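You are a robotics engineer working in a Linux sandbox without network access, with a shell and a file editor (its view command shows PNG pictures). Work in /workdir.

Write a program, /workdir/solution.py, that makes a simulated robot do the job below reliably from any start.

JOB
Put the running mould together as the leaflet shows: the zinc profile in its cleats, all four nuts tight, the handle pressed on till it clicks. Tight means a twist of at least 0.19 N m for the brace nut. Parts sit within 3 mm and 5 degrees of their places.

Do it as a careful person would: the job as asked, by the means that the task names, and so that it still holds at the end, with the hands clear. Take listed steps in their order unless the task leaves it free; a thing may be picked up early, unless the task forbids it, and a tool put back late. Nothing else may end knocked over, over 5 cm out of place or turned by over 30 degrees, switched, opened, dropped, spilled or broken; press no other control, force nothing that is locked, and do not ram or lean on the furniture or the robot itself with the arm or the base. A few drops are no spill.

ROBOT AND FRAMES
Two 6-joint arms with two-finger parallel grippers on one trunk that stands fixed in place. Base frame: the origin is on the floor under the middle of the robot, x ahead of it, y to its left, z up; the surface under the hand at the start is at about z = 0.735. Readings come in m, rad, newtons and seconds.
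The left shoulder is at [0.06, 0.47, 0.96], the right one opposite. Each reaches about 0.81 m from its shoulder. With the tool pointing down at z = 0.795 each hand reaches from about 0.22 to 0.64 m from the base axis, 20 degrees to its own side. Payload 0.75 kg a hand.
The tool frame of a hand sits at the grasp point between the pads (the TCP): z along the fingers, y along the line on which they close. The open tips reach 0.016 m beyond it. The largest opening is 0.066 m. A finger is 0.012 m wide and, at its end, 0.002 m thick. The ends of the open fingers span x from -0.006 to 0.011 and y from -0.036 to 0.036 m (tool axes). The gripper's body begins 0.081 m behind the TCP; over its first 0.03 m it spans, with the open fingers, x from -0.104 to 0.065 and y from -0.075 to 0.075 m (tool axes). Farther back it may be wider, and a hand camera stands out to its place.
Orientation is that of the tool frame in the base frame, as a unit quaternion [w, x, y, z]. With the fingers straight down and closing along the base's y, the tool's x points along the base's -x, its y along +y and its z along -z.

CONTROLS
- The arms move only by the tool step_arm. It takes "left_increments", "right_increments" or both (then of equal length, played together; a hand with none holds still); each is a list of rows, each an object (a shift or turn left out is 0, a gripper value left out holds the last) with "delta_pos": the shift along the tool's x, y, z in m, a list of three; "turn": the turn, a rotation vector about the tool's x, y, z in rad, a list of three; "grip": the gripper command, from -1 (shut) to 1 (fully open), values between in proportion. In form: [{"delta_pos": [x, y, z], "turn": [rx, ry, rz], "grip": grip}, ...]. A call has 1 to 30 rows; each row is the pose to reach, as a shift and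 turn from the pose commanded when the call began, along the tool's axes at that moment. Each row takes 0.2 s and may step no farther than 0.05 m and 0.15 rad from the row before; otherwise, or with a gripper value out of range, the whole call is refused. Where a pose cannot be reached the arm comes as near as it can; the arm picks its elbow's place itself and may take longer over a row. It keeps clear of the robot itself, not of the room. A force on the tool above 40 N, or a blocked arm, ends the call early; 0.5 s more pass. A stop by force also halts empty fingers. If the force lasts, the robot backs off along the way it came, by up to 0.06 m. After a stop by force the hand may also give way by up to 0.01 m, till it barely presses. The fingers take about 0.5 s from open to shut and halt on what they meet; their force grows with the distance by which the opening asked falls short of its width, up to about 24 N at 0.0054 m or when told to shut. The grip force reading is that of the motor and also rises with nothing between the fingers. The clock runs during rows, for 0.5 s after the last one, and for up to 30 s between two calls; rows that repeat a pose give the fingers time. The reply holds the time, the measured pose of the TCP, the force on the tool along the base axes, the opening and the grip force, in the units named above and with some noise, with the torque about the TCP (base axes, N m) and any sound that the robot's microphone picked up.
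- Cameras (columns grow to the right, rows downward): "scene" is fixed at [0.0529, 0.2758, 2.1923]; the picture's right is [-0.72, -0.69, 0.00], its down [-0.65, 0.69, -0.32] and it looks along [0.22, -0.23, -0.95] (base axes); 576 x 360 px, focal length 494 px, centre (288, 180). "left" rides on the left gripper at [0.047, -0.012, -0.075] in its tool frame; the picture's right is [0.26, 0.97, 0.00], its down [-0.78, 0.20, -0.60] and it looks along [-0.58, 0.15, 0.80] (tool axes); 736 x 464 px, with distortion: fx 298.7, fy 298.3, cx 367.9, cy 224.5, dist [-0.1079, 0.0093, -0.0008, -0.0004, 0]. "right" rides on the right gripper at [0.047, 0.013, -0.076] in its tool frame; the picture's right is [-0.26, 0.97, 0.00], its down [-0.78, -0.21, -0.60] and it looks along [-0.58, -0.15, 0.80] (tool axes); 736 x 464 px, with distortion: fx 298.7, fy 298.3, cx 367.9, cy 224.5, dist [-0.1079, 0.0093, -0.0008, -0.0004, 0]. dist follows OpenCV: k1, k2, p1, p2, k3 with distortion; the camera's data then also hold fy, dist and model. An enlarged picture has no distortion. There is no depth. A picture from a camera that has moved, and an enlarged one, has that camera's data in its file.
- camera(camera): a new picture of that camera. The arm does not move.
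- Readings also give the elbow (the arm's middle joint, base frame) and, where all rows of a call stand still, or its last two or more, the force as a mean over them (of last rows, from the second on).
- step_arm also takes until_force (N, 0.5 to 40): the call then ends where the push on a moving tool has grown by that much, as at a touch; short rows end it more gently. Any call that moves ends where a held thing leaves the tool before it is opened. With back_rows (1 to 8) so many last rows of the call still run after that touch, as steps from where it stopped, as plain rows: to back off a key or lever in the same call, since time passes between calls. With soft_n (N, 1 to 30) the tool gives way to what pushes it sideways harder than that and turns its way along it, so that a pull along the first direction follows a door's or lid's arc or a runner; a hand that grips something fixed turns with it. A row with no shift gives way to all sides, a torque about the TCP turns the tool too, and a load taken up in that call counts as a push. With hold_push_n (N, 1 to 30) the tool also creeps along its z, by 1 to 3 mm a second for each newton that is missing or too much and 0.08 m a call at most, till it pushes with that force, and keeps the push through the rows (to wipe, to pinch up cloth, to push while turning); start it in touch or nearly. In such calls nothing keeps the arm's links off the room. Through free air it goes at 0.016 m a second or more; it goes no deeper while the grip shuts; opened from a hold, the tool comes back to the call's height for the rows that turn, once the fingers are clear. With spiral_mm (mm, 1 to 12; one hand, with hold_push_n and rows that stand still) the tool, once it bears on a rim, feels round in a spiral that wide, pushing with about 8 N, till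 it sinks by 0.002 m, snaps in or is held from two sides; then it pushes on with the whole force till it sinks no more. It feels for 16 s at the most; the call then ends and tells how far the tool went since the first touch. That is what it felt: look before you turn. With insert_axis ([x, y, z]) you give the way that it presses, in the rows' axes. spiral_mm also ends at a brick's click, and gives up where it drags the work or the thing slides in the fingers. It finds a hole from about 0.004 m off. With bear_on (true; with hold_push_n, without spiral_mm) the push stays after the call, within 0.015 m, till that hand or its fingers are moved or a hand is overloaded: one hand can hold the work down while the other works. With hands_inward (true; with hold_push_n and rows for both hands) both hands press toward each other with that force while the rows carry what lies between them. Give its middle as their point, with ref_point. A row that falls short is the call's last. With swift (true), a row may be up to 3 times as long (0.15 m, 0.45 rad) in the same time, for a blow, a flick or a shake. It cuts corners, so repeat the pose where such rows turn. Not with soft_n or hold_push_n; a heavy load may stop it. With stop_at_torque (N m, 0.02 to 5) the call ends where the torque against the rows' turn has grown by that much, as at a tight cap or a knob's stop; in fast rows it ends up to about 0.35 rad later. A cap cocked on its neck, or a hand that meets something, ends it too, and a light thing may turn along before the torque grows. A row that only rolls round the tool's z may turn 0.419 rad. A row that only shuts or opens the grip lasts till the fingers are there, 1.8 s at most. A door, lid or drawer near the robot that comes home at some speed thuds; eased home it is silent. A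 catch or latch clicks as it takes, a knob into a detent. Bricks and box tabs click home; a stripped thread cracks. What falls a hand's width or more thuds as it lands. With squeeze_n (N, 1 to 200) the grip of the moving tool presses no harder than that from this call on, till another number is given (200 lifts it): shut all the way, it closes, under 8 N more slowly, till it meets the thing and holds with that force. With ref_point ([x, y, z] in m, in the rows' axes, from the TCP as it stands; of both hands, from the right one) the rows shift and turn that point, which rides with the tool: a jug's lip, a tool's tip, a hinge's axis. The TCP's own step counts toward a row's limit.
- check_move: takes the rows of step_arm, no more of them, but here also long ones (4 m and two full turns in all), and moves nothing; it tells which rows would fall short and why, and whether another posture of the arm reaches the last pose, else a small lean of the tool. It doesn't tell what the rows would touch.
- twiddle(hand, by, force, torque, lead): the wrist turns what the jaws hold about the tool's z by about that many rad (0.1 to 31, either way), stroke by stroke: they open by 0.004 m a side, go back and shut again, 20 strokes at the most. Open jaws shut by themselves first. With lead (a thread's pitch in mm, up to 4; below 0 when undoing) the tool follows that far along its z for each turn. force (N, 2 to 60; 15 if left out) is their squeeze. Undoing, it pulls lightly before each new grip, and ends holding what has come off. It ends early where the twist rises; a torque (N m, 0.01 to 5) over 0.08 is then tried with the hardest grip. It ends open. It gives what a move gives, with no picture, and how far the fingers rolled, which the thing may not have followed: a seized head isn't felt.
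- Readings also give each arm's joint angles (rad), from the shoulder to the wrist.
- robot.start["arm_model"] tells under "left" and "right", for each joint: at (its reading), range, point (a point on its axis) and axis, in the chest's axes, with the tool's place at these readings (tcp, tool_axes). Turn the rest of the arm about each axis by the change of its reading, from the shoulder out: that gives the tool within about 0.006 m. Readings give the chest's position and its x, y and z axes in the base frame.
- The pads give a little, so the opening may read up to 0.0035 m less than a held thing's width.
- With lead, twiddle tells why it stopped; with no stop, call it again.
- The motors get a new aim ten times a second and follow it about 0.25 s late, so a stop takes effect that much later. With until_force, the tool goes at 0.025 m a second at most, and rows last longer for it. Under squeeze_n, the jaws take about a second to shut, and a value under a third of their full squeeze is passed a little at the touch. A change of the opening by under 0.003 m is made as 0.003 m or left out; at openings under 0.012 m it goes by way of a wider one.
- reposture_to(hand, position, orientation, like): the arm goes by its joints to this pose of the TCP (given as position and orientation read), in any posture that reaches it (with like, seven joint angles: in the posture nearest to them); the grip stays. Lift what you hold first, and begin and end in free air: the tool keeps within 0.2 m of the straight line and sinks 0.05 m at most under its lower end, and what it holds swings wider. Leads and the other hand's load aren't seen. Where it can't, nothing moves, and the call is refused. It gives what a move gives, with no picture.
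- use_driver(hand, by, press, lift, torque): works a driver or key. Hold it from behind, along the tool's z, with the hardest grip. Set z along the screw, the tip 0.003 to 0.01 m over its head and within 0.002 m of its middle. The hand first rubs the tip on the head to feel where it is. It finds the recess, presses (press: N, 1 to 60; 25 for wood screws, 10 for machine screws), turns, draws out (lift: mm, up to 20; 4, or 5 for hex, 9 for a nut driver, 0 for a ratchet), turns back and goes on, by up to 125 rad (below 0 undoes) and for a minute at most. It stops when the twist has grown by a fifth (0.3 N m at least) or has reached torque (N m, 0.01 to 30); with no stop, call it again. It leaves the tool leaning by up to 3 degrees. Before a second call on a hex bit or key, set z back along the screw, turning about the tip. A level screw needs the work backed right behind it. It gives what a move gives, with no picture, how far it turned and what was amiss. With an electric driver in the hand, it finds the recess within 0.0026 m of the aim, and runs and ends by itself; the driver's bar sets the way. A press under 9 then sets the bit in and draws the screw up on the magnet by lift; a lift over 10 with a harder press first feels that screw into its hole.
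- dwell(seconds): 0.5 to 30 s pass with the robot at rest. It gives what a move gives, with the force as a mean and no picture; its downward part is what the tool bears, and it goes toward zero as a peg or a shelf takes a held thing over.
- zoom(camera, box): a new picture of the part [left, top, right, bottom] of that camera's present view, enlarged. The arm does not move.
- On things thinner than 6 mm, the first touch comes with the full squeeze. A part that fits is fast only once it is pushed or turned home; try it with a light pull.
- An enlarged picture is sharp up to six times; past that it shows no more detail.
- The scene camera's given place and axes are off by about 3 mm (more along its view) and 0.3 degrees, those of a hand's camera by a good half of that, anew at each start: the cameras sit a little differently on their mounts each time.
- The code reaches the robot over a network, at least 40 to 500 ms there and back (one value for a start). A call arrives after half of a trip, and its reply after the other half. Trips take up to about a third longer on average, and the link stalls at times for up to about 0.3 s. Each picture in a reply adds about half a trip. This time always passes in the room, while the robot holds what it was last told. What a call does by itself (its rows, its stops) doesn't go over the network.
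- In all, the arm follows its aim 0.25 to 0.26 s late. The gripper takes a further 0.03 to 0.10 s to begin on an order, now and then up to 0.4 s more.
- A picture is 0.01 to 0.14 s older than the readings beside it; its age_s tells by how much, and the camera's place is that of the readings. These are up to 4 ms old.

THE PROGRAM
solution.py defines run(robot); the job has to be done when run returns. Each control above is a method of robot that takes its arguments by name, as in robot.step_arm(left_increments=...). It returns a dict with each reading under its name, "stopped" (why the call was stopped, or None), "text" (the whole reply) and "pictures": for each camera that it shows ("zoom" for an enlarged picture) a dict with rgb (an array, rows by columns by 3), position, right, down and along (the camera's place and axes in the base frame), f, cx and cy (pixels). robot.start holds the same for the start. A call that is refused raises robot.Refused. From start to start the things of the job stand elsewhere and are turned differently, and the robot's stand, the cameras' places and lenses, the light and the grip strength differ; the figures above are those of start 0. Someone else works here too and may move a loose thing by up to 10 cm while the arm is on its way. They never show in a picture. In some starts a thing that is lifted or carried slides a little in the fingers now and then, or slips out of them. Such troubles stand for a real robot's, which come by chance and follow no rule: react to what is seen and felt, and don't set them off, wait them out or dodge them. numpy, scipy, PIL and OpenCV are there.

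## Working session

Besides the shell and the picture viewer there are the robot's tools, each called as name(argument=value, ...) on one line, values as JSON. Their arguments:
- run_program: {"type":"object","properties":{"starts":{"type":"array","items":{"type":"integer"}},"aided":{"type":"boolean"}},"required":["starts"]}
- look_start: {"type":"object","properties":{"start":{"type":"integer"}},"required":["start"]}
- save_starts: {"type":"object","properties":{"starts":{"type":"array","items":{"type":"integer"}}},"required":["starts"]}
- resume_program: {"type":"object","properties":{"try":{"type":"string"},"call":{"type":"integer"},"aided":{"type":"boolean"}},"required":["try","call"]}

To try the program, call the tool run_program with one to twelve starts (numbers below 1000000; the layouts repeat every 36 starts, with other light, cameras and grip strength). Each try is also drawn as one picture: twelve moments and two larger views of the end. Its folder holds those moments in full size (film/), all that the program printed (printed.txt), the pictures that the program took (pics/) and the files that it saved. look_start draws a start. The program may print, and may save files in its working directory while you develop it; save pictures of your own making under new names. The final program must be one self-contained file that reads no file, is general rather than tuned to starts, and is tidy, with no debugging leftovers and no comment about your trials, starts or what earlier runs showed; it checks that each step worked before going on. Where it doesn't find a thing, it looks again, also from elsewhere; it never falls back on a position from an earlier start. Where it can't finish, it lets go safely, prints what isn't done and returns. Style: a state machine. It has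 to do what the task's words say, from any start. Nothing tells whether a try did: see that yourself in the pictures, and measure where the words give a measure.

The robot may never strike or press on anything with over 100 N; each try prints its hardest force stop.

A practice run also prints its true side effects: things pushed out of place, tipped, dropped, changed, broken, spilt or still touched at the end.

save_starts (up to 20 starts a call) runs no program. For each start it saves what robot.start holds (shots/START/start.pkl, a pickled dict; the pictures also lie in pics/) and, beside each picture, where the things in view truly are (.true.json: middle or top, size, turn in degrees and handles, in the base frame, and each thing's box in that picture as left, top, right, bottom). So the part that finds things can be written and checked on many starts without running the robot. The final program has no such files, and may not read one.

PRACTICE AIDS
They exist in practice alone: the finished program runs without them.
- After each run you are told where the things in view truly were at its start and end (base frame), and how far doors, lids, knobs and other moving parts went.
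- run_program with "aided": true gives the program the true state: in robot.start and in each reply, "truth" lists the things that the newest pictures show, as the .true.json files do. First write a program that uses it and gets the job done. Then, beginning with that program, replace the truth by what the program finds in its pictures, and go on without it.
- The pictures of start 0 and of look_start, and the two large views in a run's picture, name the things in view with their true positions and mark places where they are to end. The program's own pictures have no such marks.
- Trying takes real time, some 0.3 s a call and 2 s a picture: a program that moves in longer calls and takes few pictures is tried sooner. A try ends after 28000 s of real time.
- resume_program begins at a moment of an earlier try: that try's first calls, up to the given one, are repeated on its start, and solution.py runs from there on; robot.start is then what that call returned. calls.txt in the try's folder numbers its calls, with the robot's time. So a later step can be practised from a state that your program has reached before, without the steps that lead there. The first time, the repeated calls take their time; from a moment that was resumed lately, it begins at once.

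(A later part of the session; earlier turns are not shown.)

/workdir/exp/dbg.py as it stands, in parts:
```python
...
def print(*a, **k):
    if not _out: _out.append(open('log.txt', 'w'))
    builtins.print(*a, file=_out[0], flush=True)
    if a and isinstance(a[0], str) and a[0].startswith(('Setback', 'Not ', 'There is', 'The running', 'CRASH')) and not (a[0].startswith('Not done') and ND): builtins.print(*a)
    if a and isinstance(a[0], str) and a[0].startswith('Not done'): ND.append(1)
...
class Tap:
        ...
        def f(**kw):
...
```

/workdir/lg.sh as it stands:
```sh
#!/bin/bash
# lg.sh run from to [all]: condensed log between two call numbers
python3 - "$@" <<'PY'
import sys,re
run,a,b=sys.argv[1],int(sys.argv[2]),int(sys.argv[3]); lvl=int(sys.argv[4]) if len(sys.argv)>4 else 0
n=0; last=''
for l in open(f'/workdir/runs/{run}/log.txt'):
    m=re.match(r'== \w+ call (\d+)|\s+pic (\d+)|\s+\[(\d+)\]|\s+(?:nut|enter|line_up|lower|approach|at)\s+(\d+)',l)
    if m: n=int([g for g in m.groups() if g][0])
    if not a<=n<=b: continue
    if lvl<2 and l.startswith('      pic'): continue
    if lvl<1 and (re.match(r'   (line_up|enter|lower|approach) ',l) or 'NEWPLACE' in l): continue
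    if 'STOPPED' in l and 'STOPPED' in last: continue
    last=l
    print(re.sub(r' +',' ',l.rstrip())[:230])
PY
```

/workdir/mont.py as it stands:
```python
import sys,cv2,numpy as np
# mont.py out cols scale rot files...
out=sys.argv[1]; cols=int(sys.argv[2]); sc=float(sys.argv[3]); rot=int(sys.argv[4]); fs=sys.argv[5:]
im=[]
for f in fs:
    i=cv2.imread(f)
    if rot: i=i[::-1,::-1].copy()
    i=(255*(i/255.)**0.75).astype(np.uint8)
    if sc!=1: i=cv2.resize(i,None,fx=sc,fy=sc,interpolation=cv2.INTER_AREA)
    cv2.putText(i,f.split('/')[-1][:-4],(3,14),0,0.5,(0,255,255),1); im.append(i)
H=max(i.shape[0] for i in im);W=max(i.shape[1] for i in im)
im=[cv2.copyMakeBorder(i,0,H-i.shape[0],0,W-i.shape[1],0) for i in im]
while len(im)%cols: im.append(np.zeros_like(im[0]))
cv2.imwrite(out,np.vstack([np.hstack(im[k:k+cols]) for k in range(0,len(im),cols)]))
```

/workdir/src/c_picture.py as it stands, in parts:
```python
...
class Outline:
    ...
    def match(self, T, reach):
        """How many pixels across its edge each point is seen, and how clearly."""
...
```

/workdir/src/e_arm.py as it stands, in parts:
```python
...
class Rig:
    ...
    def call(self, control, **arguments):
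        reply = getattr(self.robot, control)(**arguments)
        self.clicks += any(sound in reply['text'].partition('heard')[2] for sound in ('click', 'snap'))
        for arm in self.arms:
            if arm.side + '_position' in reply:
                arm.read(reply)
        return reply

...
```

View /workdir/m.png

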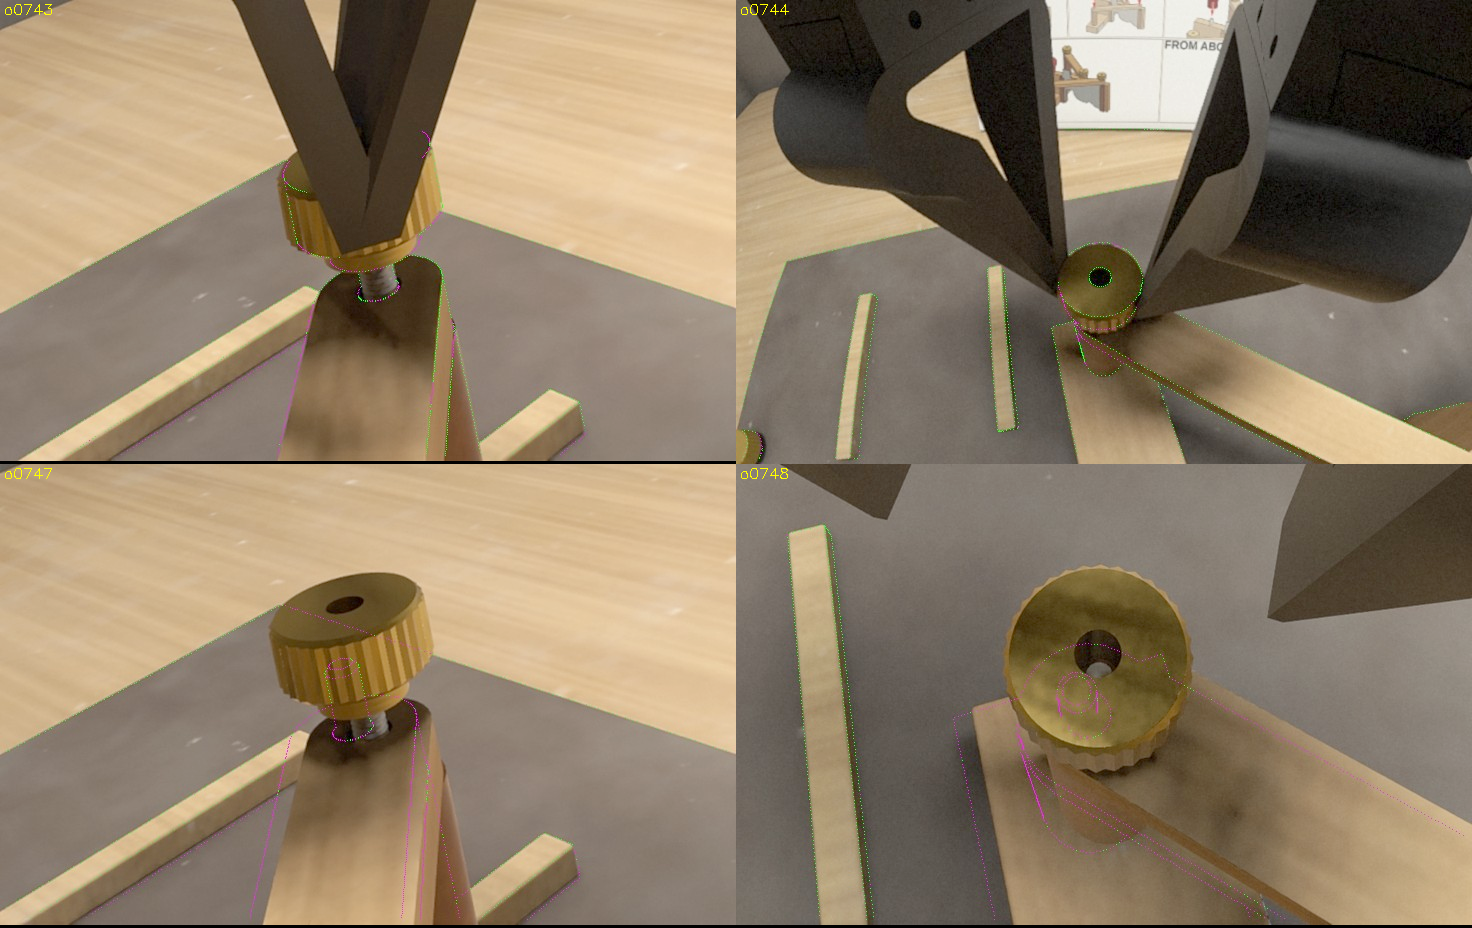

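```bash
cd /workdir && ./lg.sh 026_start1 440 1700 0 | cut -c1-190 | grep -v "^ \(board\|leaflet\|stock\|zinc\|long\|short\|pillar\)" | head -150
```

```text
 PLAN fit nut by left cost 0.1 from [244.5 237.6 794.4] tilt 3 to [434.2 76.5 845.2] slants 1 2 w 24.4
== fit call 447 t 705 cpu 111
== check call 487 t 753 cpu 121
 rest True [-0.5 -2.2 5.3] turn [0.4 0.3 0. ]
== tighten call 489 t 753 cpu 122
 nut 495 [ 0.2 -1. 7.3] slipper [333.2 74. 744.7] 0.9
 nut 511 [ 0.4 -0.8 6. ] slipper [333.5 75.4 744.7] 0.8
 nut 525 [ 0.2 -1.3 1.8] slipper [333.6 76.8 744.8] 1.3
 nut 539 [ 0.6 -0.8 4.8] slipper [335.1 76.7 744.8] 0.9
 nut 553 [ 0.6 -0.8 3.8] slipper [336.3 76.9 744.7] 0.5
 nut 567 [ 0.9 -1. 2.8] slipper [335.6 77.2 744.7] 0.6
 nut 580 [ 0.9 -1. 2.4] slipper [337.3 77.7 744.6] 0.1
 nut 588 [ 1. -1. 1.5] slipper [338. 77.7 744.6] 0.1
 snug True firm 0.64 w 24.8 4 6 7 3 9 4 7 4 14 14 20 19 25 30 35 27 35
 nut 615 [ 1.1 -0.7 0.4] slipper [339.1 86.7 744.5] -4.5
== tick call 615 t 952 cpu 130
Done: a tight nut on the far stud
== choose call 615 t 952 cpu 130
 PLAN fit nut by left cost 0.6 from [552.7 152. 744.3] tilt 0 to [239. 95.1 844.7] slants 7 7 w 37.7
== pick call 615 t 952 cpu 132
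 PLAN fit nut by left cost 0.0 from [553.2 152.1 785.4] tilt 6 to [239.1 95.7 844.7] slants 7 1 w 24.2
== fit call 625 t 977 cpu 134
== check call 666 t 1026 cpu 140
 rest True [-0. -0.4 6.7] turn [-0.9 -0. -0. ]
== tighten call 668 t 1026 cpu 141
 nut 675 [ 0. -0.7 6.9] slipper [341.2 87.7 744.6] -4.7
 nut 689 [ 0.2 -0.5 6. ] slipper [341.8 87.3 744.6] -4.7
 nut 700 [ 0.2 -0.6 5.1] slipper [341.8 87. 744.6] -4.6
 nut 708 [ 0.2 -0.6 4.3] slipper [341.8 87.2 744.6] -4.8
 nut 722 [ 0.3 -0.6 3.5] slipper [342.4 87. 744.6] -4.6
 nut 731 [ 0.2 -0.4 2.6] slipper [341.6 87.6 744.6] -4.8
 nut 745 [ 0.1 -0.4 1.6] slipper [339.8 88.6 744.4] -5.0
 snug False firm 0.00 w 24.2 5 4 -1 5 3 6 2 8 3 8 2 2 3 7 6 3 3 4 -1 4 4 8 3 5 4 1
 nut 783 [ 0.3 -0.8 0.9] slipper [340.8 87.3 744.4] -4.5
 snug True firm 0.40 w 24.4 2 3 7 6 3 3 4 -1 4 4 8 3 5 4 1 1 2 9 5 -1 8 2 10 11 18 25 26 8 -5 30 35 39
 nut 811 [ 0.3 -0.4 0.1] slipper [342.9 86.2 744.3] -6.0
== tick call 811 t 1251 cpu 149
Done: a tight nut on the near stud
== choose call 811 t 1251 cpu 149
 PLAN fit nut by right cost 0.2 from [ 247.8 -219.9 744.1] tilt 0 to [332.1 -14.1 845.3] slants 0 0 w 14.3
== pick call 811 t 1251 cpu 150
 PLAN fit nut by right cost 0.1 from [ 250.8 -216.3 796.8] tilt 3 to [332.1 -14.1 845.3] slants 1 3 w 24.2
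== fit call 821 t 1272 cpu 151
== check call 866 t 1330 cpu 160
 rest True [-0.1 0.1 6.2] turn [ 0.6 -0.4 0.1]
== tighten call 868 t 1330 cpu 161
 nut 875 [-0.1 0.3 6.1] slipper [342.4 85.7 744.2] -6.2
 nut 891 [0.3 0.2 6.1] slipper [342.4 85.9 744.3] -7.3
 nut 905 [-0.1 0. 4.7] slipper [341.3 84.4 744.3] -8.0
 nut 914 [0.1 0.3 4.3] slipper [340.5 84.4 744.3] -8.7
 nut 928 [-0.2 -0.2 2.9] slipper [340.4 83. 744.3] -8.9
 nut 942 [ 0.1 -0. 2.5] slipper [340.1 82.2 744.3] -9.9
 nut 956 [0.3 0.3 2. ] slipper [340. 82.3 744.2] -9.9
 nut 965 [0.6 0.6 1.4] slipper [340. 82.2 744.1] -9.9
 snug True firm 1.12 w 24.4 8 7 6 2 7 7 3 5 5 8 10 6 10 19 20 18 12 -3 26 32 28 24 23 32 22 32 25 20 31 34
 nut 1004 [1.7 0.8 1.1] slipper [334.6 85.3 743.7] -9.9
== tick call 1004 t 1545 cpu 170
Done: a tight nut on the middle stud
== choose call 1004 t 1545 cpu 170
 PLAN fit nut by right cost 0.2 from [ 384.2 -176.7 743.5] tilt 0 to [306.6 -70.4 844.7] slants 0 0 w 37.3
== pick call 1004 t 1545 cpu 171
 PLAN fit nut by right cost 0.0 from [ 382.7 -174.3 791.7] tilt 3 to [306.6 -70.4 844.7] slants 0 3 w 24.4
== fit call 1018 t 1570 cpu 173
 [1039] SOUND ['heard: thud']
== check call 1040 t 1600 cpu 178
 rest False [-0. 0. 8.3] turn [0. 0. 0.]
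 at 1042 check:2180
Setback in check: the nut is not on its seat
== recover call 1042 t 1600 cpu 179
== choose call 1044 t 1606 cpu 179
== search call 1044 t 1606 cpu 179
 slipper [332.5 83.5 796.4] tilt 0
 nut [233.6 96.1 846.2] tilt 1
 nut [643.1 60.7 747.2] tilt 94
 nut [318.8 -13.7 846.8] tilt 0
 nut [433.1 70.5 845.5] tilt 2
 handle [ 432.9 -227.5 758.3] tilt 81
== choose call 1094 t 1727 cpu 222
 PLAN slide stock by left cost 0.0 from [332. 83.5 743.1] tilt 0 to [332.1 45.5 743.8] slants 0 0 w 50.4
== slide call 1094 t 1727 cpu 222
 at 1097 check_lying:1716 < close_on:1727 < slide:1789 < slide:2160
Setback in slide: the slipper is not where it was
== recover call 1097 t 1739 cpu 223
== choose call 1100 t 1746 cpu 223
== search call 1100 t 1746 cpu 223
 slipper [404.3 44.7 799.6] tilt 0
 nut [345.2 125.1 849.4] tilt 1
 nut [647. 59.8 749.6] tilt 94
 nut [324.3 -12.3 849.9] tilt 0
 nut [464.1 -37.1 848.8] tilt 2
 handle [ 436.2 -228.1 760.7] tilt 81
== choose call 1106 t 1758 cpu 236
 PLAN slide stock by left cost 0.1 from [404.1 45.2 746.3] tilt 0 to [404. 105.4 746.2] slants 0 0 w 51.3
== slide call 1106 t 1758 cpu 236
== choose call 1123 t 1799 cpu 239
 PLAN slide stock by left cost 0.7 from [402.4 103.5 746.8] tilt 0 to [402.4 0.3 746.9] slants 0 0 w 30.6
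== slide call 1123 t 1799 cpu 240
 [1142] STOPPED step_arm: stopped in row 4 (left hand): the force on the tool changed by as much as was asked; the commanded pose now lies on the row's line, as far along as the tool got
 at 1143 slide:1801 < slide:2160
Setback in slide: the mould does not slide to its place
== recover call 1143 t 1831 cpu 243
== choose call 1145 t 1836 cpu 243
 PLAN slide stock by right cost 1.0 from [405.9 3. 746.7] tilt 0 to [405.9 -29.8 746.7] slants 15 15 w 63.3
== slide call 1145 t 1836 cpu 243
== choose call 1168 t 1873 cpu 246
 PLAN ferry handle by right cost 2.4 from [ 416.5 -232.5 757.3] tilt 81 to [ 428.3 -466.9 748.2] slants 28 44 w 30.6
== pick call 1168 t 1873 cpu 247
 PLAN ferry handle by right cost 1.4 from [ 415.8 -231.5 801.7] tilt 83 to [ 428.3 -466.9 748.2] slants 29 45 w 29.4
== set_down call 1181 t 1891 cpu 248
== choose call 1193 t 1911 cpu 249
 PLAN slide stock by right cost 0.6 from [403.7 -26.7 746.8] tilt 0 to [ 403.7 -119.8 746.6] slants 8 8 w 42.6
== slide call 1193 t 1911 cpu 249
== choose call 1214 t 1947 cpu 252
 PLAN slide stock by right cost 0.1 from [ 401. -117.9 746.6] tilt 0 to [401. -74.8 746.6] slants 0 0 w 30.6
== slide call 1214 t 1947 cpu 252
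== choose call 1230 t 1971 cpu 254
 PLAN slide stock by right cost 0.4 from [404.4 -75.4 746.6] tilt 0 to [404.3 -44.7 746.6] slants 8 8 w 30.6
== slide call 1230 t 1971 cpu 254
== choose call 1245 t 1991 cpu 255
 PLAN slide stock by right cost 0.6 from [406.4 -47.2 746.6] tilt 0 to [406.4 -44.7 746.6] slants 8 8 w 30.6
== slide call 1245 t 1991 cpu 255
== choose call 1258 t 2009 cpu 256
 PLAN slide stock by right cost 0.6 from [406.2 -46.9 746.6] tilt 0 to [406.2 -44.7 746.6] slants 8 8 w 30.6
== slide call 1258 t 2009 cpu 256
== choose call 1271 t 2027 cpu 257
 PLAN slide stock by right cost 0.6 from [406.1 -46.6 746.6] tilt 0 to [406.1 -44.7 746.6] slants 8 8 w 30.6
== slide call 1271 t 2027 cpu 257
== choose call 1282 t 2042 cpu 257
 PLAN slide stock by right cost 0.5 from [405.7 -46.1 746.6] tilt 0 to [405.7 -44.7 746.6] slants 8 8 w 30.6
== slide call 1282 t 2042 cpu 257
== choose call 1293 t 2058 cpu 258
 PLAN slide stock by right cost 0.6 from [405.5 -45.5 746.6] tilt 0 to [405.5 -44.7 746.6] slants 8 8 w 30.6
== slide call 1293 t 2058 cpu 258
== choose call 1306 t 2076 cpu 259
 PLAN slide stock by right cost 0.4 from [405.3 -45.1 746.6] tilt 0 to [ 405.4 -119.7 746.5] slants 8 8 w 30.6
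== slide call 1306 t 2076 cpu 259
== choose call 1345 t 2123 cpu 265
 PLAN slide stock by right cost 0.4 from [ 402.6 -116.8 746.6] tilt 0 to [402.5 -44.6 746.6] slants 8 8 w 30.6
== slide call 1345 t 2123 cpu 265
== choose call 1362 t 2147 cpu 267
 PLAN slide stock by right cost 0.5 from [404.5 -46.5 746.6] tilt 0 to [404.5 -44.6 746.6] slants 8 8 w 30.6
== slide call 1362 t 2147 cpu 267
== choose call 1375 t 2165 cpu 268
 PLAN slide stock by right cost 0.5 from [404. -46.1 746.5] tilt 0 to [404. -44.6 746.6] slants 8 8 w 30.6
== slide call 1375 t 2165 cpu 268
== choose call 1387 t 2182 cpu 269
 PLAN slide stock by right cost 0.5 from [403.7 -45.5 746.5] tilt 0 to [403.7 -44.6 746.6] slants 8 8 w 30.6
== slide call 1387 t 2182 cpu 269
== choose call 1399 t 2199 cpu 270
 PLAN slide stock by right cost 0.4 from [403.6 -45.1 746.5] tilt 0 to [ 403.6 -119.5 746.5] slants 8 8 w 30.6
```

```bash
cd /workdir && ./lg.sh 026_start27 500 1700 0 | cut -c1-190 | grep -v "^ \(board\|leaflet\|stock\|zinc\|long\|short\|pillar\)" | head -70
```

```text
== check call 525 t 734 cpu 122
 rest True [-0.2 -0.4 0.1 -0.2 -0.4 -0.4] turn [-0.3 0. -0. ]
== tick call 527 t 734 cpu 123
Done: the short brace on its studs
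== choose call 527 t 734 cpu 123
 PLAN fit nut by left cost 0.2 from [306.6 350.5 744.4] tilt 1 to [430.2 84.4 845. ] slants 1 0 w 34.3
== pick call 527 t 734 cpu 126
 PLAN fit nut by left cost 0.1 from [306.2 351.9 793.7] tilt 2 to [430.1 84.3 845.1] slants 1 2 w 25.0
== fit call 537 t 755 cpu 127
== check call 578 t 797 cpu 134
 rest True [-0.7 -1.5 6.2] turn [-0.2 0.3 0.2]
== tighten call 580 t 797 cpu 134
 nut 586 [-0.2 -1.1 7.5] slipper [329.6 80.6 744.5] 1.7
 nut 597 [ 0.5 -0.7 6.6] slipper [329.2 80.2 744.5] 1.5
 nut 610 [ 0.6 -0.4 5.7] slipper [328.5 79.6 744.4] 1.2
 nut 618 [ 0.7 -0.4 5. ] slipper [327.5 79.6 744.3] 1.0
 nut 631 [ 1. -0.4 4.4] slipper [327.3 80. 744.2] 1.0
 nut 645 [ 1.1 -0.2 3.3] slipper [326.4 79.9 744.1] 0.7
 nut 659 [ 1.2 -0.2 2.5] slipper [326.7 80.2 744.1] 1.0
 nut 672 [ 1.3 -0.4 1.8] slipper [325.3 80. 743.9] 1.0
 snug True firm 0.96 w 24.8 8 6 6 4 5 6 13 23 23 31 24 23 32 20 27 22 24 21 28 37
 nut 703 [1. 0.1 5.8] slipper [325.4 67.7 744. ] 2.8
 at 703 tighten:2197
Setback in tighten: the nut is stuck above the brace
== recover call 703 t 981 cpu 143
== check call 706 t 988 cpu 143
 rest True [ 1.8 -0.6 5.6] turn [-1.6 1.9 -0.2]
== tighten call 708 t 988 cpu 145
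 nut 714 [ 1.6 -1. 1.2] slipper [327.9 72.6 743.9] 3.6
 snug True firm 0.08 w 24.6 53 53
 nut 725 [ 1.5 -1. 1. ] slipper [327.4 71.7 743.9] 4.1
== tick call 725 t 1018 cpu 148
Done: a tight nut on the far stud
== choose call 725 t 1018 cpu 148
 PLAN fit nut by right cost 0.5 from [ 288.4 -419.8 744. ] tilt 1 to [226.9 64.2 843.8] slants 6 8 w 27.1
== pick call 725 t 1018 cpu 151
 PLAN fit nut by right cost 0.4 from [ 290.1 -421.3 792.8] tilt 3 to [226.4 79.8 843.8] slants 6 9 w 24.3
== fit call 735 t 1040 cpu 152
 at 742 approach:1880 < fit:2166
Setback in fit: the slipper is not where it was
== recover call 742 t 1053 cpu 156
== choose call 744 t 1062 cpu 156
== search call 744 t 1062 cpu 156
 at 746 route:959 < travel:967 < views:1081 < look_around:1161 < search:2107
Setback in search: no free way for the left hand
== recover call 746 t 1064 cpu 157
== choose call 747 t 1067 cpu 157
== search call 747 t 1067 cpu 157
 at 749 route:959 < travel:967 < views:1081 < look_around:1161 < search:2107
Setback in search: no free way for the left hand
== recover call 749 t 1068 cpu 158
== choose call 749 t 1068 cpu 158
== search call 749 t 1068 cpu 158
 at 751 route:959 < travel:967 < views:1081 < look_around:1161 < search:2107
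Setback in search: no free way for the left hand
== recover call 751 t 1070 cpu 158
== choose call 751 t 1070 cpu 158
Not found: the slipper
== give_up call 751 t 1070 cpu 158
== set_down call 751 t 1070 cpu 159
Not done: a tight nut on the near stud
Not done: a tight nut on the middle stud
Not done: a tight nut on the end stud
Not done: the handle pressed on its peg
END call 764 t 1098 cpu 160
```

```bash
cd /workdir && ./lg.sh 026_start3 440 1300 0 | cut -c1-170 | grep -v "^ \(board\|leaflet\|stock\|zinc\|long\|short\|pillar\)" | grep -v "^== \(tick\|recover\|choose\)" | head -60; ./lg.sh 026_start1 1010 1044 1 | cut -c1-150
```

```text
== check call 468 t 642 cpu 120
 rest True [ 0.5 -0.5 -0.1 0.7 -0.4 0. ] turn [-0.2 0.5 -0.1]
Done: the long brace on its studs
 PLAN fit short brace by left cost 0.0 from [477.6 417.2 751.5] tilt 0 to [428.7 192.9 828.4] slants 0 0 w 34.4
== pick call 470 t 642 cpu 122
 PLAN fit short brace by left cost 0.0 from [476.4 419.3 797.8] tilt 1 to [428.6 192.9 828.4] slants 0 0 w 21.6
== fit call 481 t 664 cpu 123
== check call 517 t 700 cpu 133
 rest True [ 0.1 -0.8 -0.3 0.5 -1.1 -0.1] turn [0.1 0.2 0.2]
Done: the short brace on its studs
 PLAN fit nut by left cost 0.2 from [418.5 347.6 743.7] tilt 0 to [477.8 244.6 844.5] slants 0 0 w 34.4
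== pick call 519 t 700 cpu 136
 at 525 check_lying:1716 < close_on:1729 < pick:1742 < pick:2139
Setback in pick: the nut is not where it was
== search call 528 t 724 cpu 138
 slipper [377.6 241.1 797. ] tilt 0
 nut [581.4 528.2 751.4] tilt 0
 nut [ 402.6 -247.3 752.4] tilt 1
 nut [425.2 435.8 752. ] tilt 0
 nut [253.4 410.2 746.5] tilt 42
 handle [ 363.9 -198.7 758.6] tilt 81
 PLAN fit nut by left cost 0.1 from [425.2 435.8 744. ] tilt 0 to [477.6 243.9 844.6] slants 0 0 w 58.5
== pick call 540 t 744 cpu 143
 [550] STOPPED step_arm: stopped in row 7 (left hand): the held thing left the tool; the commanded pose is now the measured one
 at 550 send:725 < follow:764 < glide:773 < rise:778 < pick:1744 < pick:2139
Setback in pick: the nut slipped out of the fingers
 PLAN fit nut by left cost 0.2 from [581.4 528.2 743.4] tilt 0 to [477.6 243.9 844.6] slants 0 0 w 13.0
== pick call 553 t 766 cpu 145
 PLAN fit nut by left cost 0.1 from [578.7 530.1 785.8] tilt 4 to [477.5 243.9 844.7] slants 1 4 w 24.4
== fit call 563 t 782 cpu 146
== check call 590 t 812 cpu 149
 rest False [ 0. -0. 8.3] turn [ 0. 0. -0.]
 at 592 check:2180
Setback in check: the nut is not on its seat
 PLAN slide stock by left cost 0.0 from [380.8 240.4 744.3] tilt 0 to [380.4 275.4 743.9] slants 0 0 w 50.3
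== slide call 594 t 816 cpu 151
 PLAN fit nut by left cost 1.7 from [258.8 410. 740.6] tilt 42 to [480.3 273.1 844.6] slants 3 45 w 30.5
== pick call 613 t 844 cpu 154
 PLAN fit nut by left cost 1.5 from [263.4 410.7 790. ] tilt 45 to [480.4 273. 844.6] slants 1 46 w 24.8
== fit call 623 t 859 cpu 155
 [674] STOPPED step_arm: stopped in row 1 (left hand): the force on the tool passed its limit at 40 N (the readings are from after the stop); the commanded pose is now th
== check call 810 t 1006 cpu 188
 rest False [ 0. -0. 8.3] turn [0. 0. 0.]
 at 812 check:2180
Setback in check: the nut is not on its seat
 PLAN ferry nut by right cost 0.2 from [ 402.5 -247.2 744.5] tilt 1 to [288. -15.6 744. ] slants 1 0 w 53.2
== pick call 814 t 1012 cpu 192
 PLAN ferry nut by right cost 0.0 from [ 405.9 -243. 791.5] tilt 2 to [288. -15.6 744. ] slants 1 3 w 25.3
== set_down call 829 t 1034 cpu 193
 PLAN fit nut by left cost 0.2 from [292.4 -14. 744.2] tilt 0 to [478.5 275.4 845.3] slants 0 0 w 46.8
== pick call 841 t 1049 cpu 195
 PLAN fit nut by left cost 0.1 from [292.4 -10.3 787.5] tilt 2 to [478.4 275.3 845.3] slants 1 3 w 24.9
== fit call 855 t 1074 cpu 196
 [915] STOPPED step_arm: stopped in row 1 (left hand): the force on the tool passed its limit at 40 N (the readings are from after the stop); the commanded pose is now th
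 at 1160 insert:1923 < fit:2168
Setback in fit: the nut does not go in
 [1161] STOPPED step_arm: stopped in row 6 (left hand): the force on the tool passed its limit at 40 N (the readings are from after the stop); the commanded pose is now t
 PLAN fit nut by left cost 0.1 from [484.1 264. 861.3] tilt 0 to [483.8 264.2 845.7] slants 3 3 w 24.2
== fit call 1162 t 1320 cpu 248
 [1215] STOPPED step_arm: stopped in row 1 (left hand): the force on the tool passed its limit at 41 N (the readings are from after the stop); the commanded pose is now t
 PLAN fit nut by right cost 0.0 from [ 382.7 -174.3 791.7] tilt 3 to [306.6 -70.4 844.7] slants 0 3 w 24.4
== fit call 1018 t 1570 cpu 173
 approach 1023 [-1.4 -0.2 37.2] turn [-2.4 -0.6 0.5] q3 1.43 f [-3.2 -6.1 -0.7]
 line_up 1026 [-0.7 1.1 21. ] turn [ 0.4 -0.1 -0. ] q3 1.49 f [0.6 1.5 3.1]
 line_up 1029 [-0.6 -0.2 14.5] turn [-0.3 0.3 0. ] q3 1.49 f [ 0. -0.6 2.1]
 enter 1032 [-0.1 -0.1 12.5] turn [-0. 0.2 0. ] q3 1.49 f [0.8 1.3 2. ]
 enter 1035 [-0.2 -0.2 9.7] turn [-0.1 0.3 0. ] q3 1.49 f [-0.6 0.1 3. ]
 enter 1038 [-1. -0.3 6.2] turn [-0.4 0.1 0. ] q3 1.49 f [-0.2 -2.3 1.1]
 [1039] SOUND ['heard: thud']
== check call 1040 t 1600 cpu 178
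 [1041] NEWPLACE brace nut [302. -78. 752.] -8.0 0
 rest False [-0. 0. 8.3] turn [0. 0. 0.]
 at 1042 check:2180
Setback in check: the nut is not on its seat
== recover call 1042 t 1600 cpu 179
== choose call 1044 t 1606 cpu 179
== search call 1044 t 1606 cpu 179
```

```bash
cd /workdir && ./lg.sh 026_start18 440 1130 0 | cut -c1-170 | grep -v "^ \(board\|leaflet\|stock\|zinc\|long\|short\|pillar\)" | grep -v "^== \(tick\|recover\|choose\)" | grep -v "^ nut [0-9]* \[" | head -60; ./lg.sh 026_start6 440 1700 0 | cut -c1-170 | grep  "snug\|Setb\|rest\|PLAN"
```

```text
== check call 455 t 698 cpu 123
 rest True [ 0.5 0.4 -0.2 0.2 0.2 0.9] turn [0.3 0.2 0.1]
Done: the long brace on its studs
 PLAN fit short brace by left cost 0.4 from [487.7 201.4 752.4] tilt 0 to [428.6 39. 828.7] slants 0 0 w 34.5
== pick call 457 t 698 cpu 125
 PLAN fit short brace by left cost 0.4 from [487.3 201.6 796.5] tilt 1 to [428.6 39. 828.8] slants 0 0 w 21.5
== fit call 469 t 720 cpu 125
== check call 502 t 758 cpu 134
 rest True [-0.4 0.5 -0.6 -0.4 0.5 -0.7] turn [ 0.5 0.4 -0. ]
Done: the short brace on its studs
 PLAN fit nut by left cost 0.5 from [512.6 331.1 744.7] tilt 1 to [478.5 90. 845. ] slants 1 0 w 34.5
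== pick call 504 t 758 cpu 136
 PLAN fit nut by left cost 0.3 from [511.8 332.8 791. ] tilt 3 to [478.3 89.8 845.1] slants 0 3 w 24.2
== fit call 518 t 784 cpu 137
== check call 557 t 825 cpu 144
 rest True [-0.1 -0.2 6.6] turn [-0.6 0.7 0. ]
== tighten call 559 t 825 cpu 145
 snug True firm 0.32 w 24.4 7 1 7 9 5 4 8 8 13 22 25 28 35 37
Done: a tight nut on the far stud
 PLAN fit nut by right cost 1.1 from [ 481.2 -256. 742.8] tilt 0 to [273.1 91. 845.4] slants 15 15 w 32.5
== pick call 672 t 999 cpu 155
 PLAN fit nut by right cost 0.5 from [ 482.5 -256.6 786.1] tilt 2 to [273.5 89.8 845.5] slants 15 17 w 25.9
== fit call 685 t 1022 cpu 157
== check call 715 t 1058 cpu 163
 rest True [-0.4 -0. 5.9] turn [0.8 0.2 0.1]
== tighten call 717 t 1058 cpu 164
 snug False firm 0.00 w 24.2 10 2 10 2 0 2 1 10 9 2 5 3 -3 8 7 -1 3 7 1 2 2 0 3 5 2 4
 snug True firm 0.88 w 24.3 7 -1 3 7 1 2 2 0 3 5 2 4 6 4 6 8 8 13 15 8 13 29 38 30 28 27 30 26 30 31 27 24
Done: a tight nut on the near stud
 PLAN fit nut by left cost 1.9 from [625.1 137.8 743.3] tilt 1 to [374.6 -6.7 845.1] slants 22 22 w 37.3
== pick call 853 t 1262 cpu 173
 PLAN fit nut by left cost 0.6 from [623.7 142.3 785.5] tilt 1 to [374.7 -6.8 845.1] slants 22 23 w 24.4
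== fit call 864 t 1285 cpu 175
 at 871 approach:1880 < fit:2166
Setback in fit: the slipper is not where it was
== search call 873 t 1308 cpu 178
 slipper [350.7 31.7 797.7] tilt 0
 nut [296.9 78.2 958.5] tilt 32
 nut [429.4 -30.4 847.1] tilt 2
 nut [270.1 92.9 847.9] tilt 1
 nut [ 641.7 -362.7 743.3] tilt 89
 handle [ 394.8 -277. 756.2] tilt 82
 PLAN fit nut by left cost 0.5 from [300.9 79.6 951.7] tilt 32 to [288.7 -47.9 845.3] slants 12 20 w 24.2
== fit call 880 t 1322 cpu 183
== check call 908 t 1361 cpu 189
 rest False [-1.8 -2.6 6.8] turn [ 2.2 -1.3 0. ]
 at 910 check:2180
Setback in check: the nut is not on its seat
 PLAN ferry nut by right cost 4.8 from [ 633.9 -363.7 743.1] tilt 89 to [ 324.1 -286. 744.7] slants 8 78 w 64.7
== pick call 912 t 1366 cpu 191
 PLAN ferry nut by right cost 3.6 from [ 631.8 -364.4 783. ] tilt 90 to [ 324.1 -286. 744.7] slants 7 78 w 24.1
== set_down call 925 t 1390 cpu 191
 PLAN fit nut by right cost 0.2 from [ 300. -280. 742.2] tilt 0 to [287.6 -48.9 841.5] slants 0 0 w 37.2
== pick call 938 t 1417 cpu 194
 PLAN fit nut by right cost 0.0 from [ 301. -280.7 791.2] tilt 2 to [287.4 -49.2 841.4] slants 0 3 w 25.5
== fit call 948 t 1435 cpu 196
 [978] STOPPED step_arm: stopped in row 1 (right hand): the force on the tool passed its limit at 42 N (the readings are from after the stop); the commanded pose is now t
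 rest True [ 0.2 0.8 -0.1] turn [-0.1 0.1 -0.2]
 PLAN fit long brace by left cost 0.0 from [446.5 308. 752.3] tilt 0 to [254.2 0.4 828.2] slants 0 0 w 32.5
 PLAN fit long brace by left cost 0.0 from [450.1 307.5 799.4] tilt 1 to [254.3 0.4 828.2] slants 0 1 w 21.4
 rest True [-0.3 -0.9 0.3 -0.5 -1. 0.2] turn [-0.1 0.1 0.1]
 PLAN fit short brace by left cost 0.0 from [386.3 308. 752.2] tilt 0 to [355. 29.4 828.6] slants 0 0 w 34.3
 PLAN fit short brace by left cost 0.0 from [386.8 307. 799.3] tilt 1 to [354.8 29.3 828.8] slants 1 0 w 21.4
 rest True [-0.5 0.3 -0.6 -0.7 0.5 -0.5] turn [-0.3 -0.4 0.1]
 PLAN fit nut by left cost 0.2 from [488.4 274.9 744.4] tilt 0 to [404.5 80.8 845.2] slants 0 0 w 34.3
 PLAN fit nut by left cost 0.0 from [487.4 277.3 789.3] tilt 2 to [404.6 80.7 845.2] slants 0 2 w 25.7
 rest True [-1.5 1.9 -0.4] turn [-1.5 -1.4 0.1]
 snug True firm 0.72 w 24.1 5 3 4 6 7 6 12 14 19 24 32 31 28 18 -5 12 41 29 37
 PLAN fit nut by left cost 0.2 from [247.6 280.3 744.1] tilt 1 to [206.7 120.8 844.6] slants 1 0 w 37.2
 PLAN fit nut by left cost 0.0 from [247.9 279.3 792.6] tilt 1 to [207.5 121.9 844.9] slants 0 1 w 24.1
Setback in fit: the nut does not go in
 PLAN fit nut by left cost 0.1 from [209.2 119.1 901.8] tilt 1 to [207.7 121.1 845.2] slants 6 5 w 24.1
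 rest True [-1.4 0.5 5.6] turn [-0.7 -0.4 0.2]
 snug False firm 0.08 w 24.1 5 11 13 10 4 5 8 1 2 9 2 2 -1 4 10 9 9 -2 10 10 8 -2 8 11 14 -3 9
 snug False firm 0.08 w 25.3 8 11 14 -3 9 4 5 8 1 4 5 3 4 0 6 0 2 2 11 6 1 2 5 3 4 6 6 8 9 9 9 7
 snug True firm 0.80 w 24.1 11 6 1 2 5 3 4 6 6 8 9 9 9 7 10 4 8 12 8 3 12 16 22 25 35 25 19 16 -1 32 31 33
 PLAN fit nut by right cost 0.2 from [ 383.4 -126.8 743.6] tilt 0 to [265.2 1.5 844.5] slants 0 0 w 27.0
 PLAN fit nut by right cost 0.1 from [ 385.3 -128.1 788.1] tilt 3 to [265.4 2. 844.9] slants 0 3 w 25.3
 rest True [-0.2 0.1 6.1] turn [ 0.5 0.3 -0. ]
 snug False firm 0.00 w 24.1 9 7 10 5 8 4 6 5 4 8 7 6 7 6 12 4 6 5 3 8 9 7 8 9 6 13
 snug True firm 0.24 w 25.7 6 5 4 8 7 6 7 6 12 4 6 5 3 8 9 7 8 9 6 13 3 0 4 3 5 7 7 13 25 33 34 36
 PLAN fit nut by right cost 0.2 from [ 496.2 -355.8 744.1] tilt 3 to [237. -52.8 844.8] slants 3 0 w 38.4
 PLAN fit nut by right cost 0.1 from [ 496.1 -356.7 790.4] tilt 2 to [236.9 -52.8 844.8] slants 3 5 w 25.3
 rest True [-0.3 0.3 6.2] turn [ 0.8 0.3 -0.1]
 snug False firm 0.00 w 24.1 -1 9 5 6 3 10 8 7 8 10 6 -2 1 3 2 3 5 -2 7 -1 2 -3 -2 3 9 -1 3
 snug True firm 0.16 w 24.5 3 10 8 7 8 10 6 -2 1 3 2 3 5 -2 7 -1 2 -3 -2 3 9 -1 3 3 -1 2 2 6 10 27 31 34
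 PLAN fit handle by left cost 0.0 from [510.4 381. 744.4] tilt 0 to [300.6 91.1 832.3] slants 0 0 w 38.8
 PLAN fit handle by left cost 0.0 from [507.4 380.3 789.5] tilt 0 to [300.6 91.1 832.3] slants 1 0 w 29.6
 rest True [-0.3 0.2 0.6] turn [-0.3 0. 0. ]
 rest True [-0.6 -0.4 -0.5] turn [-0.3 0.1 -0.2]
```

```bash
cd /workdir && ./lg.sh 026_start3 563 594 2 | cut -c1-150; R=runs/026_start3; python mont.py m.png 2 1 0 $R/o0587.jpg $R/o0588.jpg $R/o0591.jpg $R/o0592.jpg
```

```text
 pic 563 l f298 boar:0.99 slip:1.00 stoc:0.95 zinc:0.95 nut:0.93 pill:1.00
 PLAN fit nut by left cost 0.1 from [578.7 530.1 785.8] tilt 4 to [477.5 243.9 844.7] slants 1 4 w 24.4
== fit call 563 t 782 cpu 146
 pic 566 r f298 boar:0.99 leaf:1.00 stoc:0.88 slip:0.83 shor:0.94 pill:0.98 nut:0.89
 pic 567 r f1617 boar:1.00 slip:0.86 shor:0.92 pill:1.00 nut:0.98
 pic 568 l f298 boar:0.96 leaf:1.00 slip:0.87 stoc:1.00 shor:0.94 nut:0.75 nut:0.75
 approach 568 [ 1. -0.8 42.8] turn [ 1.2 -2.4 -0.3] q3 1.43 f [ 4.4 -1.5 -3.1]
 pic 570 r f1615 boar:1.00 slip:0.86 shor:0.94 pill:1.00 nut:0.87
 pic 571 l f298 boar:1.00 slip:0.99 leaf:1.00 stoc:1.00 shor:1.00 nut:0.69 nut:0.56
 line_up 571 [ 0.7 0.6 19.7] turn [ 0.4 -0.6 0. ] q3 1.44 f [ 1.4 -1.6 3.4]
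 pic 578 r f1615 boar:0.97 slip:0.79 shor:0.93 pill:1.00 nut:0.86
 pic 579 l f298 boar:0.98 slip:0.97 leaf:1.00 stoc:1.00 shor:1.00 nut:0.69 nut:0.71
 line_up 579 [ 0.2 -0.5 14.4] turn [ 0.4 0.3 -0. ] q3 1.43 f [ 2.5 -0.5 0.8]
 pic 581 r f1615 boar:0.97 slip:0.85 shor:0.94 pill:1.00 nut:0.83
 pic 582 l f298 boar:0.99 slip:0.92 leaf:1.00 stoc:1.00 shor:1.00 nut:0.79 nut:0.59
 enter 582 [-0.3 0.1 14.1] turn [ 0.3 0.8 -0.2] q3 1.43 f [ 1.1 -0.8 3. ]
 pic 584 r f1615 boar:0.92 slip:0.82 shor:0.92 pill:1.00 nut:0.84
 pic 585 l f298 boar:1.00 slip:0.99 leaf:1.00 stoc:1.00 shor:0.93 nut:0.76
 enter 585 [-0.9 -0.5 9.1] turn [ 0.4 0.6 -0.2] q3 1.44 f [-0.9 0.5 1.3]
 pic 587 r f1615 boar:0.99 shor:0.91 pill:0.97 nut:0.82
 pic 588 l f298 boar:0.99 slip:0.91 leaf:1.00 stoc:1.00 shor:0.79 nut:0.87
 enter 588 [ 0. -0.8 6.7] turn [ 0.4 1.1 -0.1] q3 1.44 f [-6.6 2.3 1.6]
== check call 590 t 812 cpu 149
 pic 591 r f1568 boar:0.89 slip:0.58 shor:0.19 pill:0.00
 pic 592 l f994 boar:0.98 slip:0.16 shor:0.23
 rest False [ 0. -0. 8.3] turn [ 0. 0. -0.]
 at 592 check:2180
Setback in check: the nut is not on its seat
== recover call 592 t 812 cpu 151
== choose call 594 t 816 cpu 151
 PLAN slide stock by left cost 0.0 from [380.8 240.4 744.3] tilt 0 to [380.4 275.4 743.9] slants 0 0 w 50.3
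== slide call 594 t 816 cpu 151
```

View /workdir/m.png

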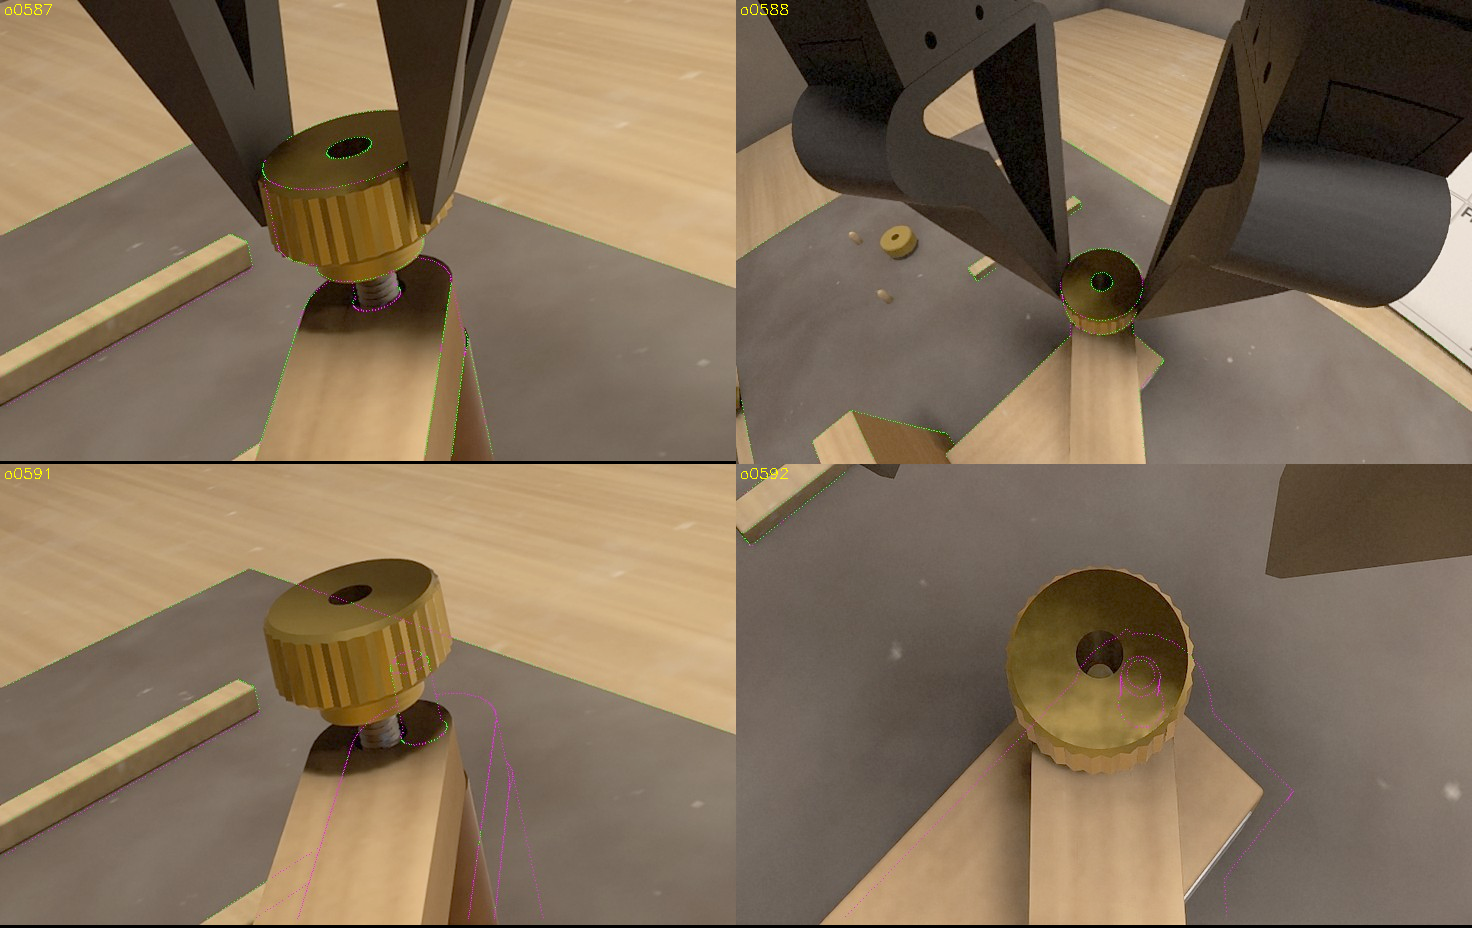

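```bash
cd /workdir && ./lg.sh 026_start1 1044 1094 2 | cut -c1-130 | grep "pic" | head -40; ls runs/026_start1/pics | grep -v json | awk -F_ '$1>=0' | tail -3; ls runs/026_start1/pics | wc -l; sed -n 1085,1096p runs/026_start1/calls.txt | cut -c1-200; ./lg.sh 026_start3 540 553 2 | cut -c1-130
```

```text
 pic 1047 r f298 boar:0.98 leaf:1.00 stoc:0.23 slip:0.07 long:0.15 zinc:0.23 shor:0.23 pill:0.57 hand:1.00 nut:0.80 nut:0.10
 pic 1049 r f298 boar:0.83 leaf:0.90 stoc:0.14 long:0.11 slip:0.06 zinc:0.18 shor:0.23 pill:0.03 pill:0.64 hand:0.81 nut:0.91 nut:
 pic 1051 r f298 boar:0.91 leaf:1.00 stoc:0.15 slip:0.04 long:0.07 shor:0.23 zinc:0.08 pill:0.13 nut:0.77 nut:0.16
 pic 1054 l f298 boar:1.00 slip:0.04 leaf:1.00 stoc:0.17 pill:0.05
 pic 1057 l f298 boar:0.90 leaf:0.93 slip:0.14 shor:0.03 pill:0.05 pill:0.14 nut:0.19
 pic 1060 l f298 boar:1.00 slip:0.15 leaf:0.91 stoc:0.21 pill:0.13
 pic 1063 l f298 boar:0.90 slip:0.11 leaf:0.94 shor:0.12 pill:0.09 pill:0.15 nut:0.13
 pic 1066 l f298 boar:0.99 slip:0.23 stoc:0.23
 pic 1069 l f298 boar:0.91 leaf:0.83 slip:0.13 shor:0.19 pill:0.16 nut:0.01
 pic 1072 l f298 boar:0.99 slip:0.12 stoc:0.17
 pic 1075 l f298 boar:0.80 leaf:0.91 slip:0.15 shor:0.08 pill:0.12 nut:0.03
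 pic 1078 l f298 boar:0.95 leaf:1.00 slip:0.02 nut:0.09
 pic 1081 l f298 boar:1.00 slip:0.09 leaf:0.81 stoc:0.14 zinc:0.23 pill:0.07
 pic 1084 l f298 boar:0.98 slip:0.22 stoc:0.22 pill:0.06
 pic 1087 l f298 boar:0.92 leaf:0.82 slip:0.04 shor:0.20 pill:0.15 nut:0.04
 pic 1090 l f298 boar:1.00 leaf:1.00
 pic 1093 l f298 boar:1.00 leaf:0.68 hand:0.70
985_right.png
986_zoom.png
999_right.png
1064
1085 1708.4 s zoom
1086 1711.8 s step_arm
1087 1712.1 s camera
1088 1712.9 s zoom
1089 1722.7 s step_arm
1090 1723.0 s camera
1091 1723.5 s zoom
1092 1727.2 s step_arm
1093 1727.5 s camera
1094 1728.1 s zoom
1095 1738.7 s step_arm
1096 1739.0 s camera
== choose call 540 t 744 cpu 141
 PLAN fit nut by left cost 0.1 from [425.2 435.8 744. ] tilt 0 to [477.6 243.9 844.6] slants 0 0 w 58.5
== pick call 540 t 744 cpu 143
 pic 542 l f298 boar:0.94 nut:0.93 nut:0.78
 pic 544 l f298 boar:0.98 nut:0.93 nut:0.74
 [550] STOPPED step_arm: stopped in row 7 (left hand): the held thing left the tool; the commanded pose is now the measured one
 at 550 send:725 < follow:764 < glide:773 < rise:778 < pick:1744 < pick:2139
Setback in pick: the nut slipped out of the fingers
== recover call 550 t 761 cpu 143
== choose call 553 t 766 cpu 143
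 PLAN fit nut by left cost 0.2 from [581.4 528.2 743.4] tilt 0 to [477.6 243.9 844.6] slants 0 0 w 13.0
== pick call 553 t 766 cpu 145
```

```bash
cd /workdir && R=runs/026_start1; ls $R/pics | grep "^109[0-4]"; python mont.py m.png 3 0.7 1 $R/pics/1091_zoom.png $R/pics/1094_zoom.png $R/pics/1090_left.png runs/026_start3/pics/544_left.png runs/026_start3/pics/55[0-4]_left.png runs/026_start3/pics/555_left.png; ls runs/026_start3/pics | grep "^5[45]"; sed -n 543,553p runs/026_start3/calls.txt
```

```text
1091_zoom.json
1091_zoom.png
1092_right.json
1092_right.png
1094_zoom.json
1094_zoom.png
540_left.json
540_left.png
542_zoom.json
542_zoom.png
543_left.json
543_left.png
545_zoom.json
545_zoom.png
546_left.json
546_left.png
548_zoom.json
548_zoom.png
549_left.json
549_left.png
552_zoom.json
552_zoom.png
553_left.json
553_left.png
555_zoom.json
555_zoom.png
556_left.json
556_left.png
558_zoom.json
558_zoom.png
559_left.json
559_left.png
543 752.8 s step_arm
544 752.9 s camera
545 754.5 s step_arm
546 755.4 s step_arm
547 756.2 s step_arm
548 757.0 s step_arm
549 758.4 s step_arm
550 760.8 s step_arm
551 762.2 s step_arm
552 764.5 s step_arm
553 765.9 s step_arm[ WARN:0@0.082] global loadsave.cpp:275 findDecoder imread_('runs/026_start1/pics/1090_left.png'): can't open/read file: check file path/integrity
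Traceback (most recent call last):
  File "/workdir/mont.py", line 7, in <module>
    if rot: i=i[::-1,::-1].copy()
              ~^^^^^^^^^^^
TypeError: 'NoneType' object is not subscriptable
```

```bash
cd /workdir && cat > pf.py <<'EOF'
#!/usr/bin/env python3
# pf.py run call... : file names of the pictures taken at these calls
import sys,glob,re
run=sys.argv[1]
calls=[int(l.split()[0]) for l in open(f'/workdir/runs/{run}/calls.txt') if l.split()[-1] in('camera','zoom')]
fs=sorted(glob.glob(f'/workdir/runs/{run}/pics/*.png'),key=lambda f:int(re.match(r'\d+',f.split('/')[-1]).group()))
fs=fs[len(fs)-len(calls):]
print(' '.join(fs[calls.index(int(c))] for c in sys.argv[2:]))
EOF
chmod +x pf.py; python mont.py m.png 3 0.7 1 $(./pf.py 026_start1 1090 1091 1094 1047) $(./pf.py 026_start3 544 555)
```

```text
Traceback (most recent call last):
  File "/workdir/./pf.py", line 8, in <module>
    print(' '.join(fs[calls.index(int(c))] for c in sys.argv[2:]))
          ~~~~~~~~^^^^^^^^^^^^^^^^^^^^^^^^^^^^^^^^^^^^^^^^^^^^^^^
  File "/workdir/./pf.py", line 8, in <genexpr>
    print(' '.join(fs[calls.index(int(c))] for c in sys.argv[2:]))
                      ~~~~~~~~~~~^^^^^^^^
ValueError: 555 is not in list
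```

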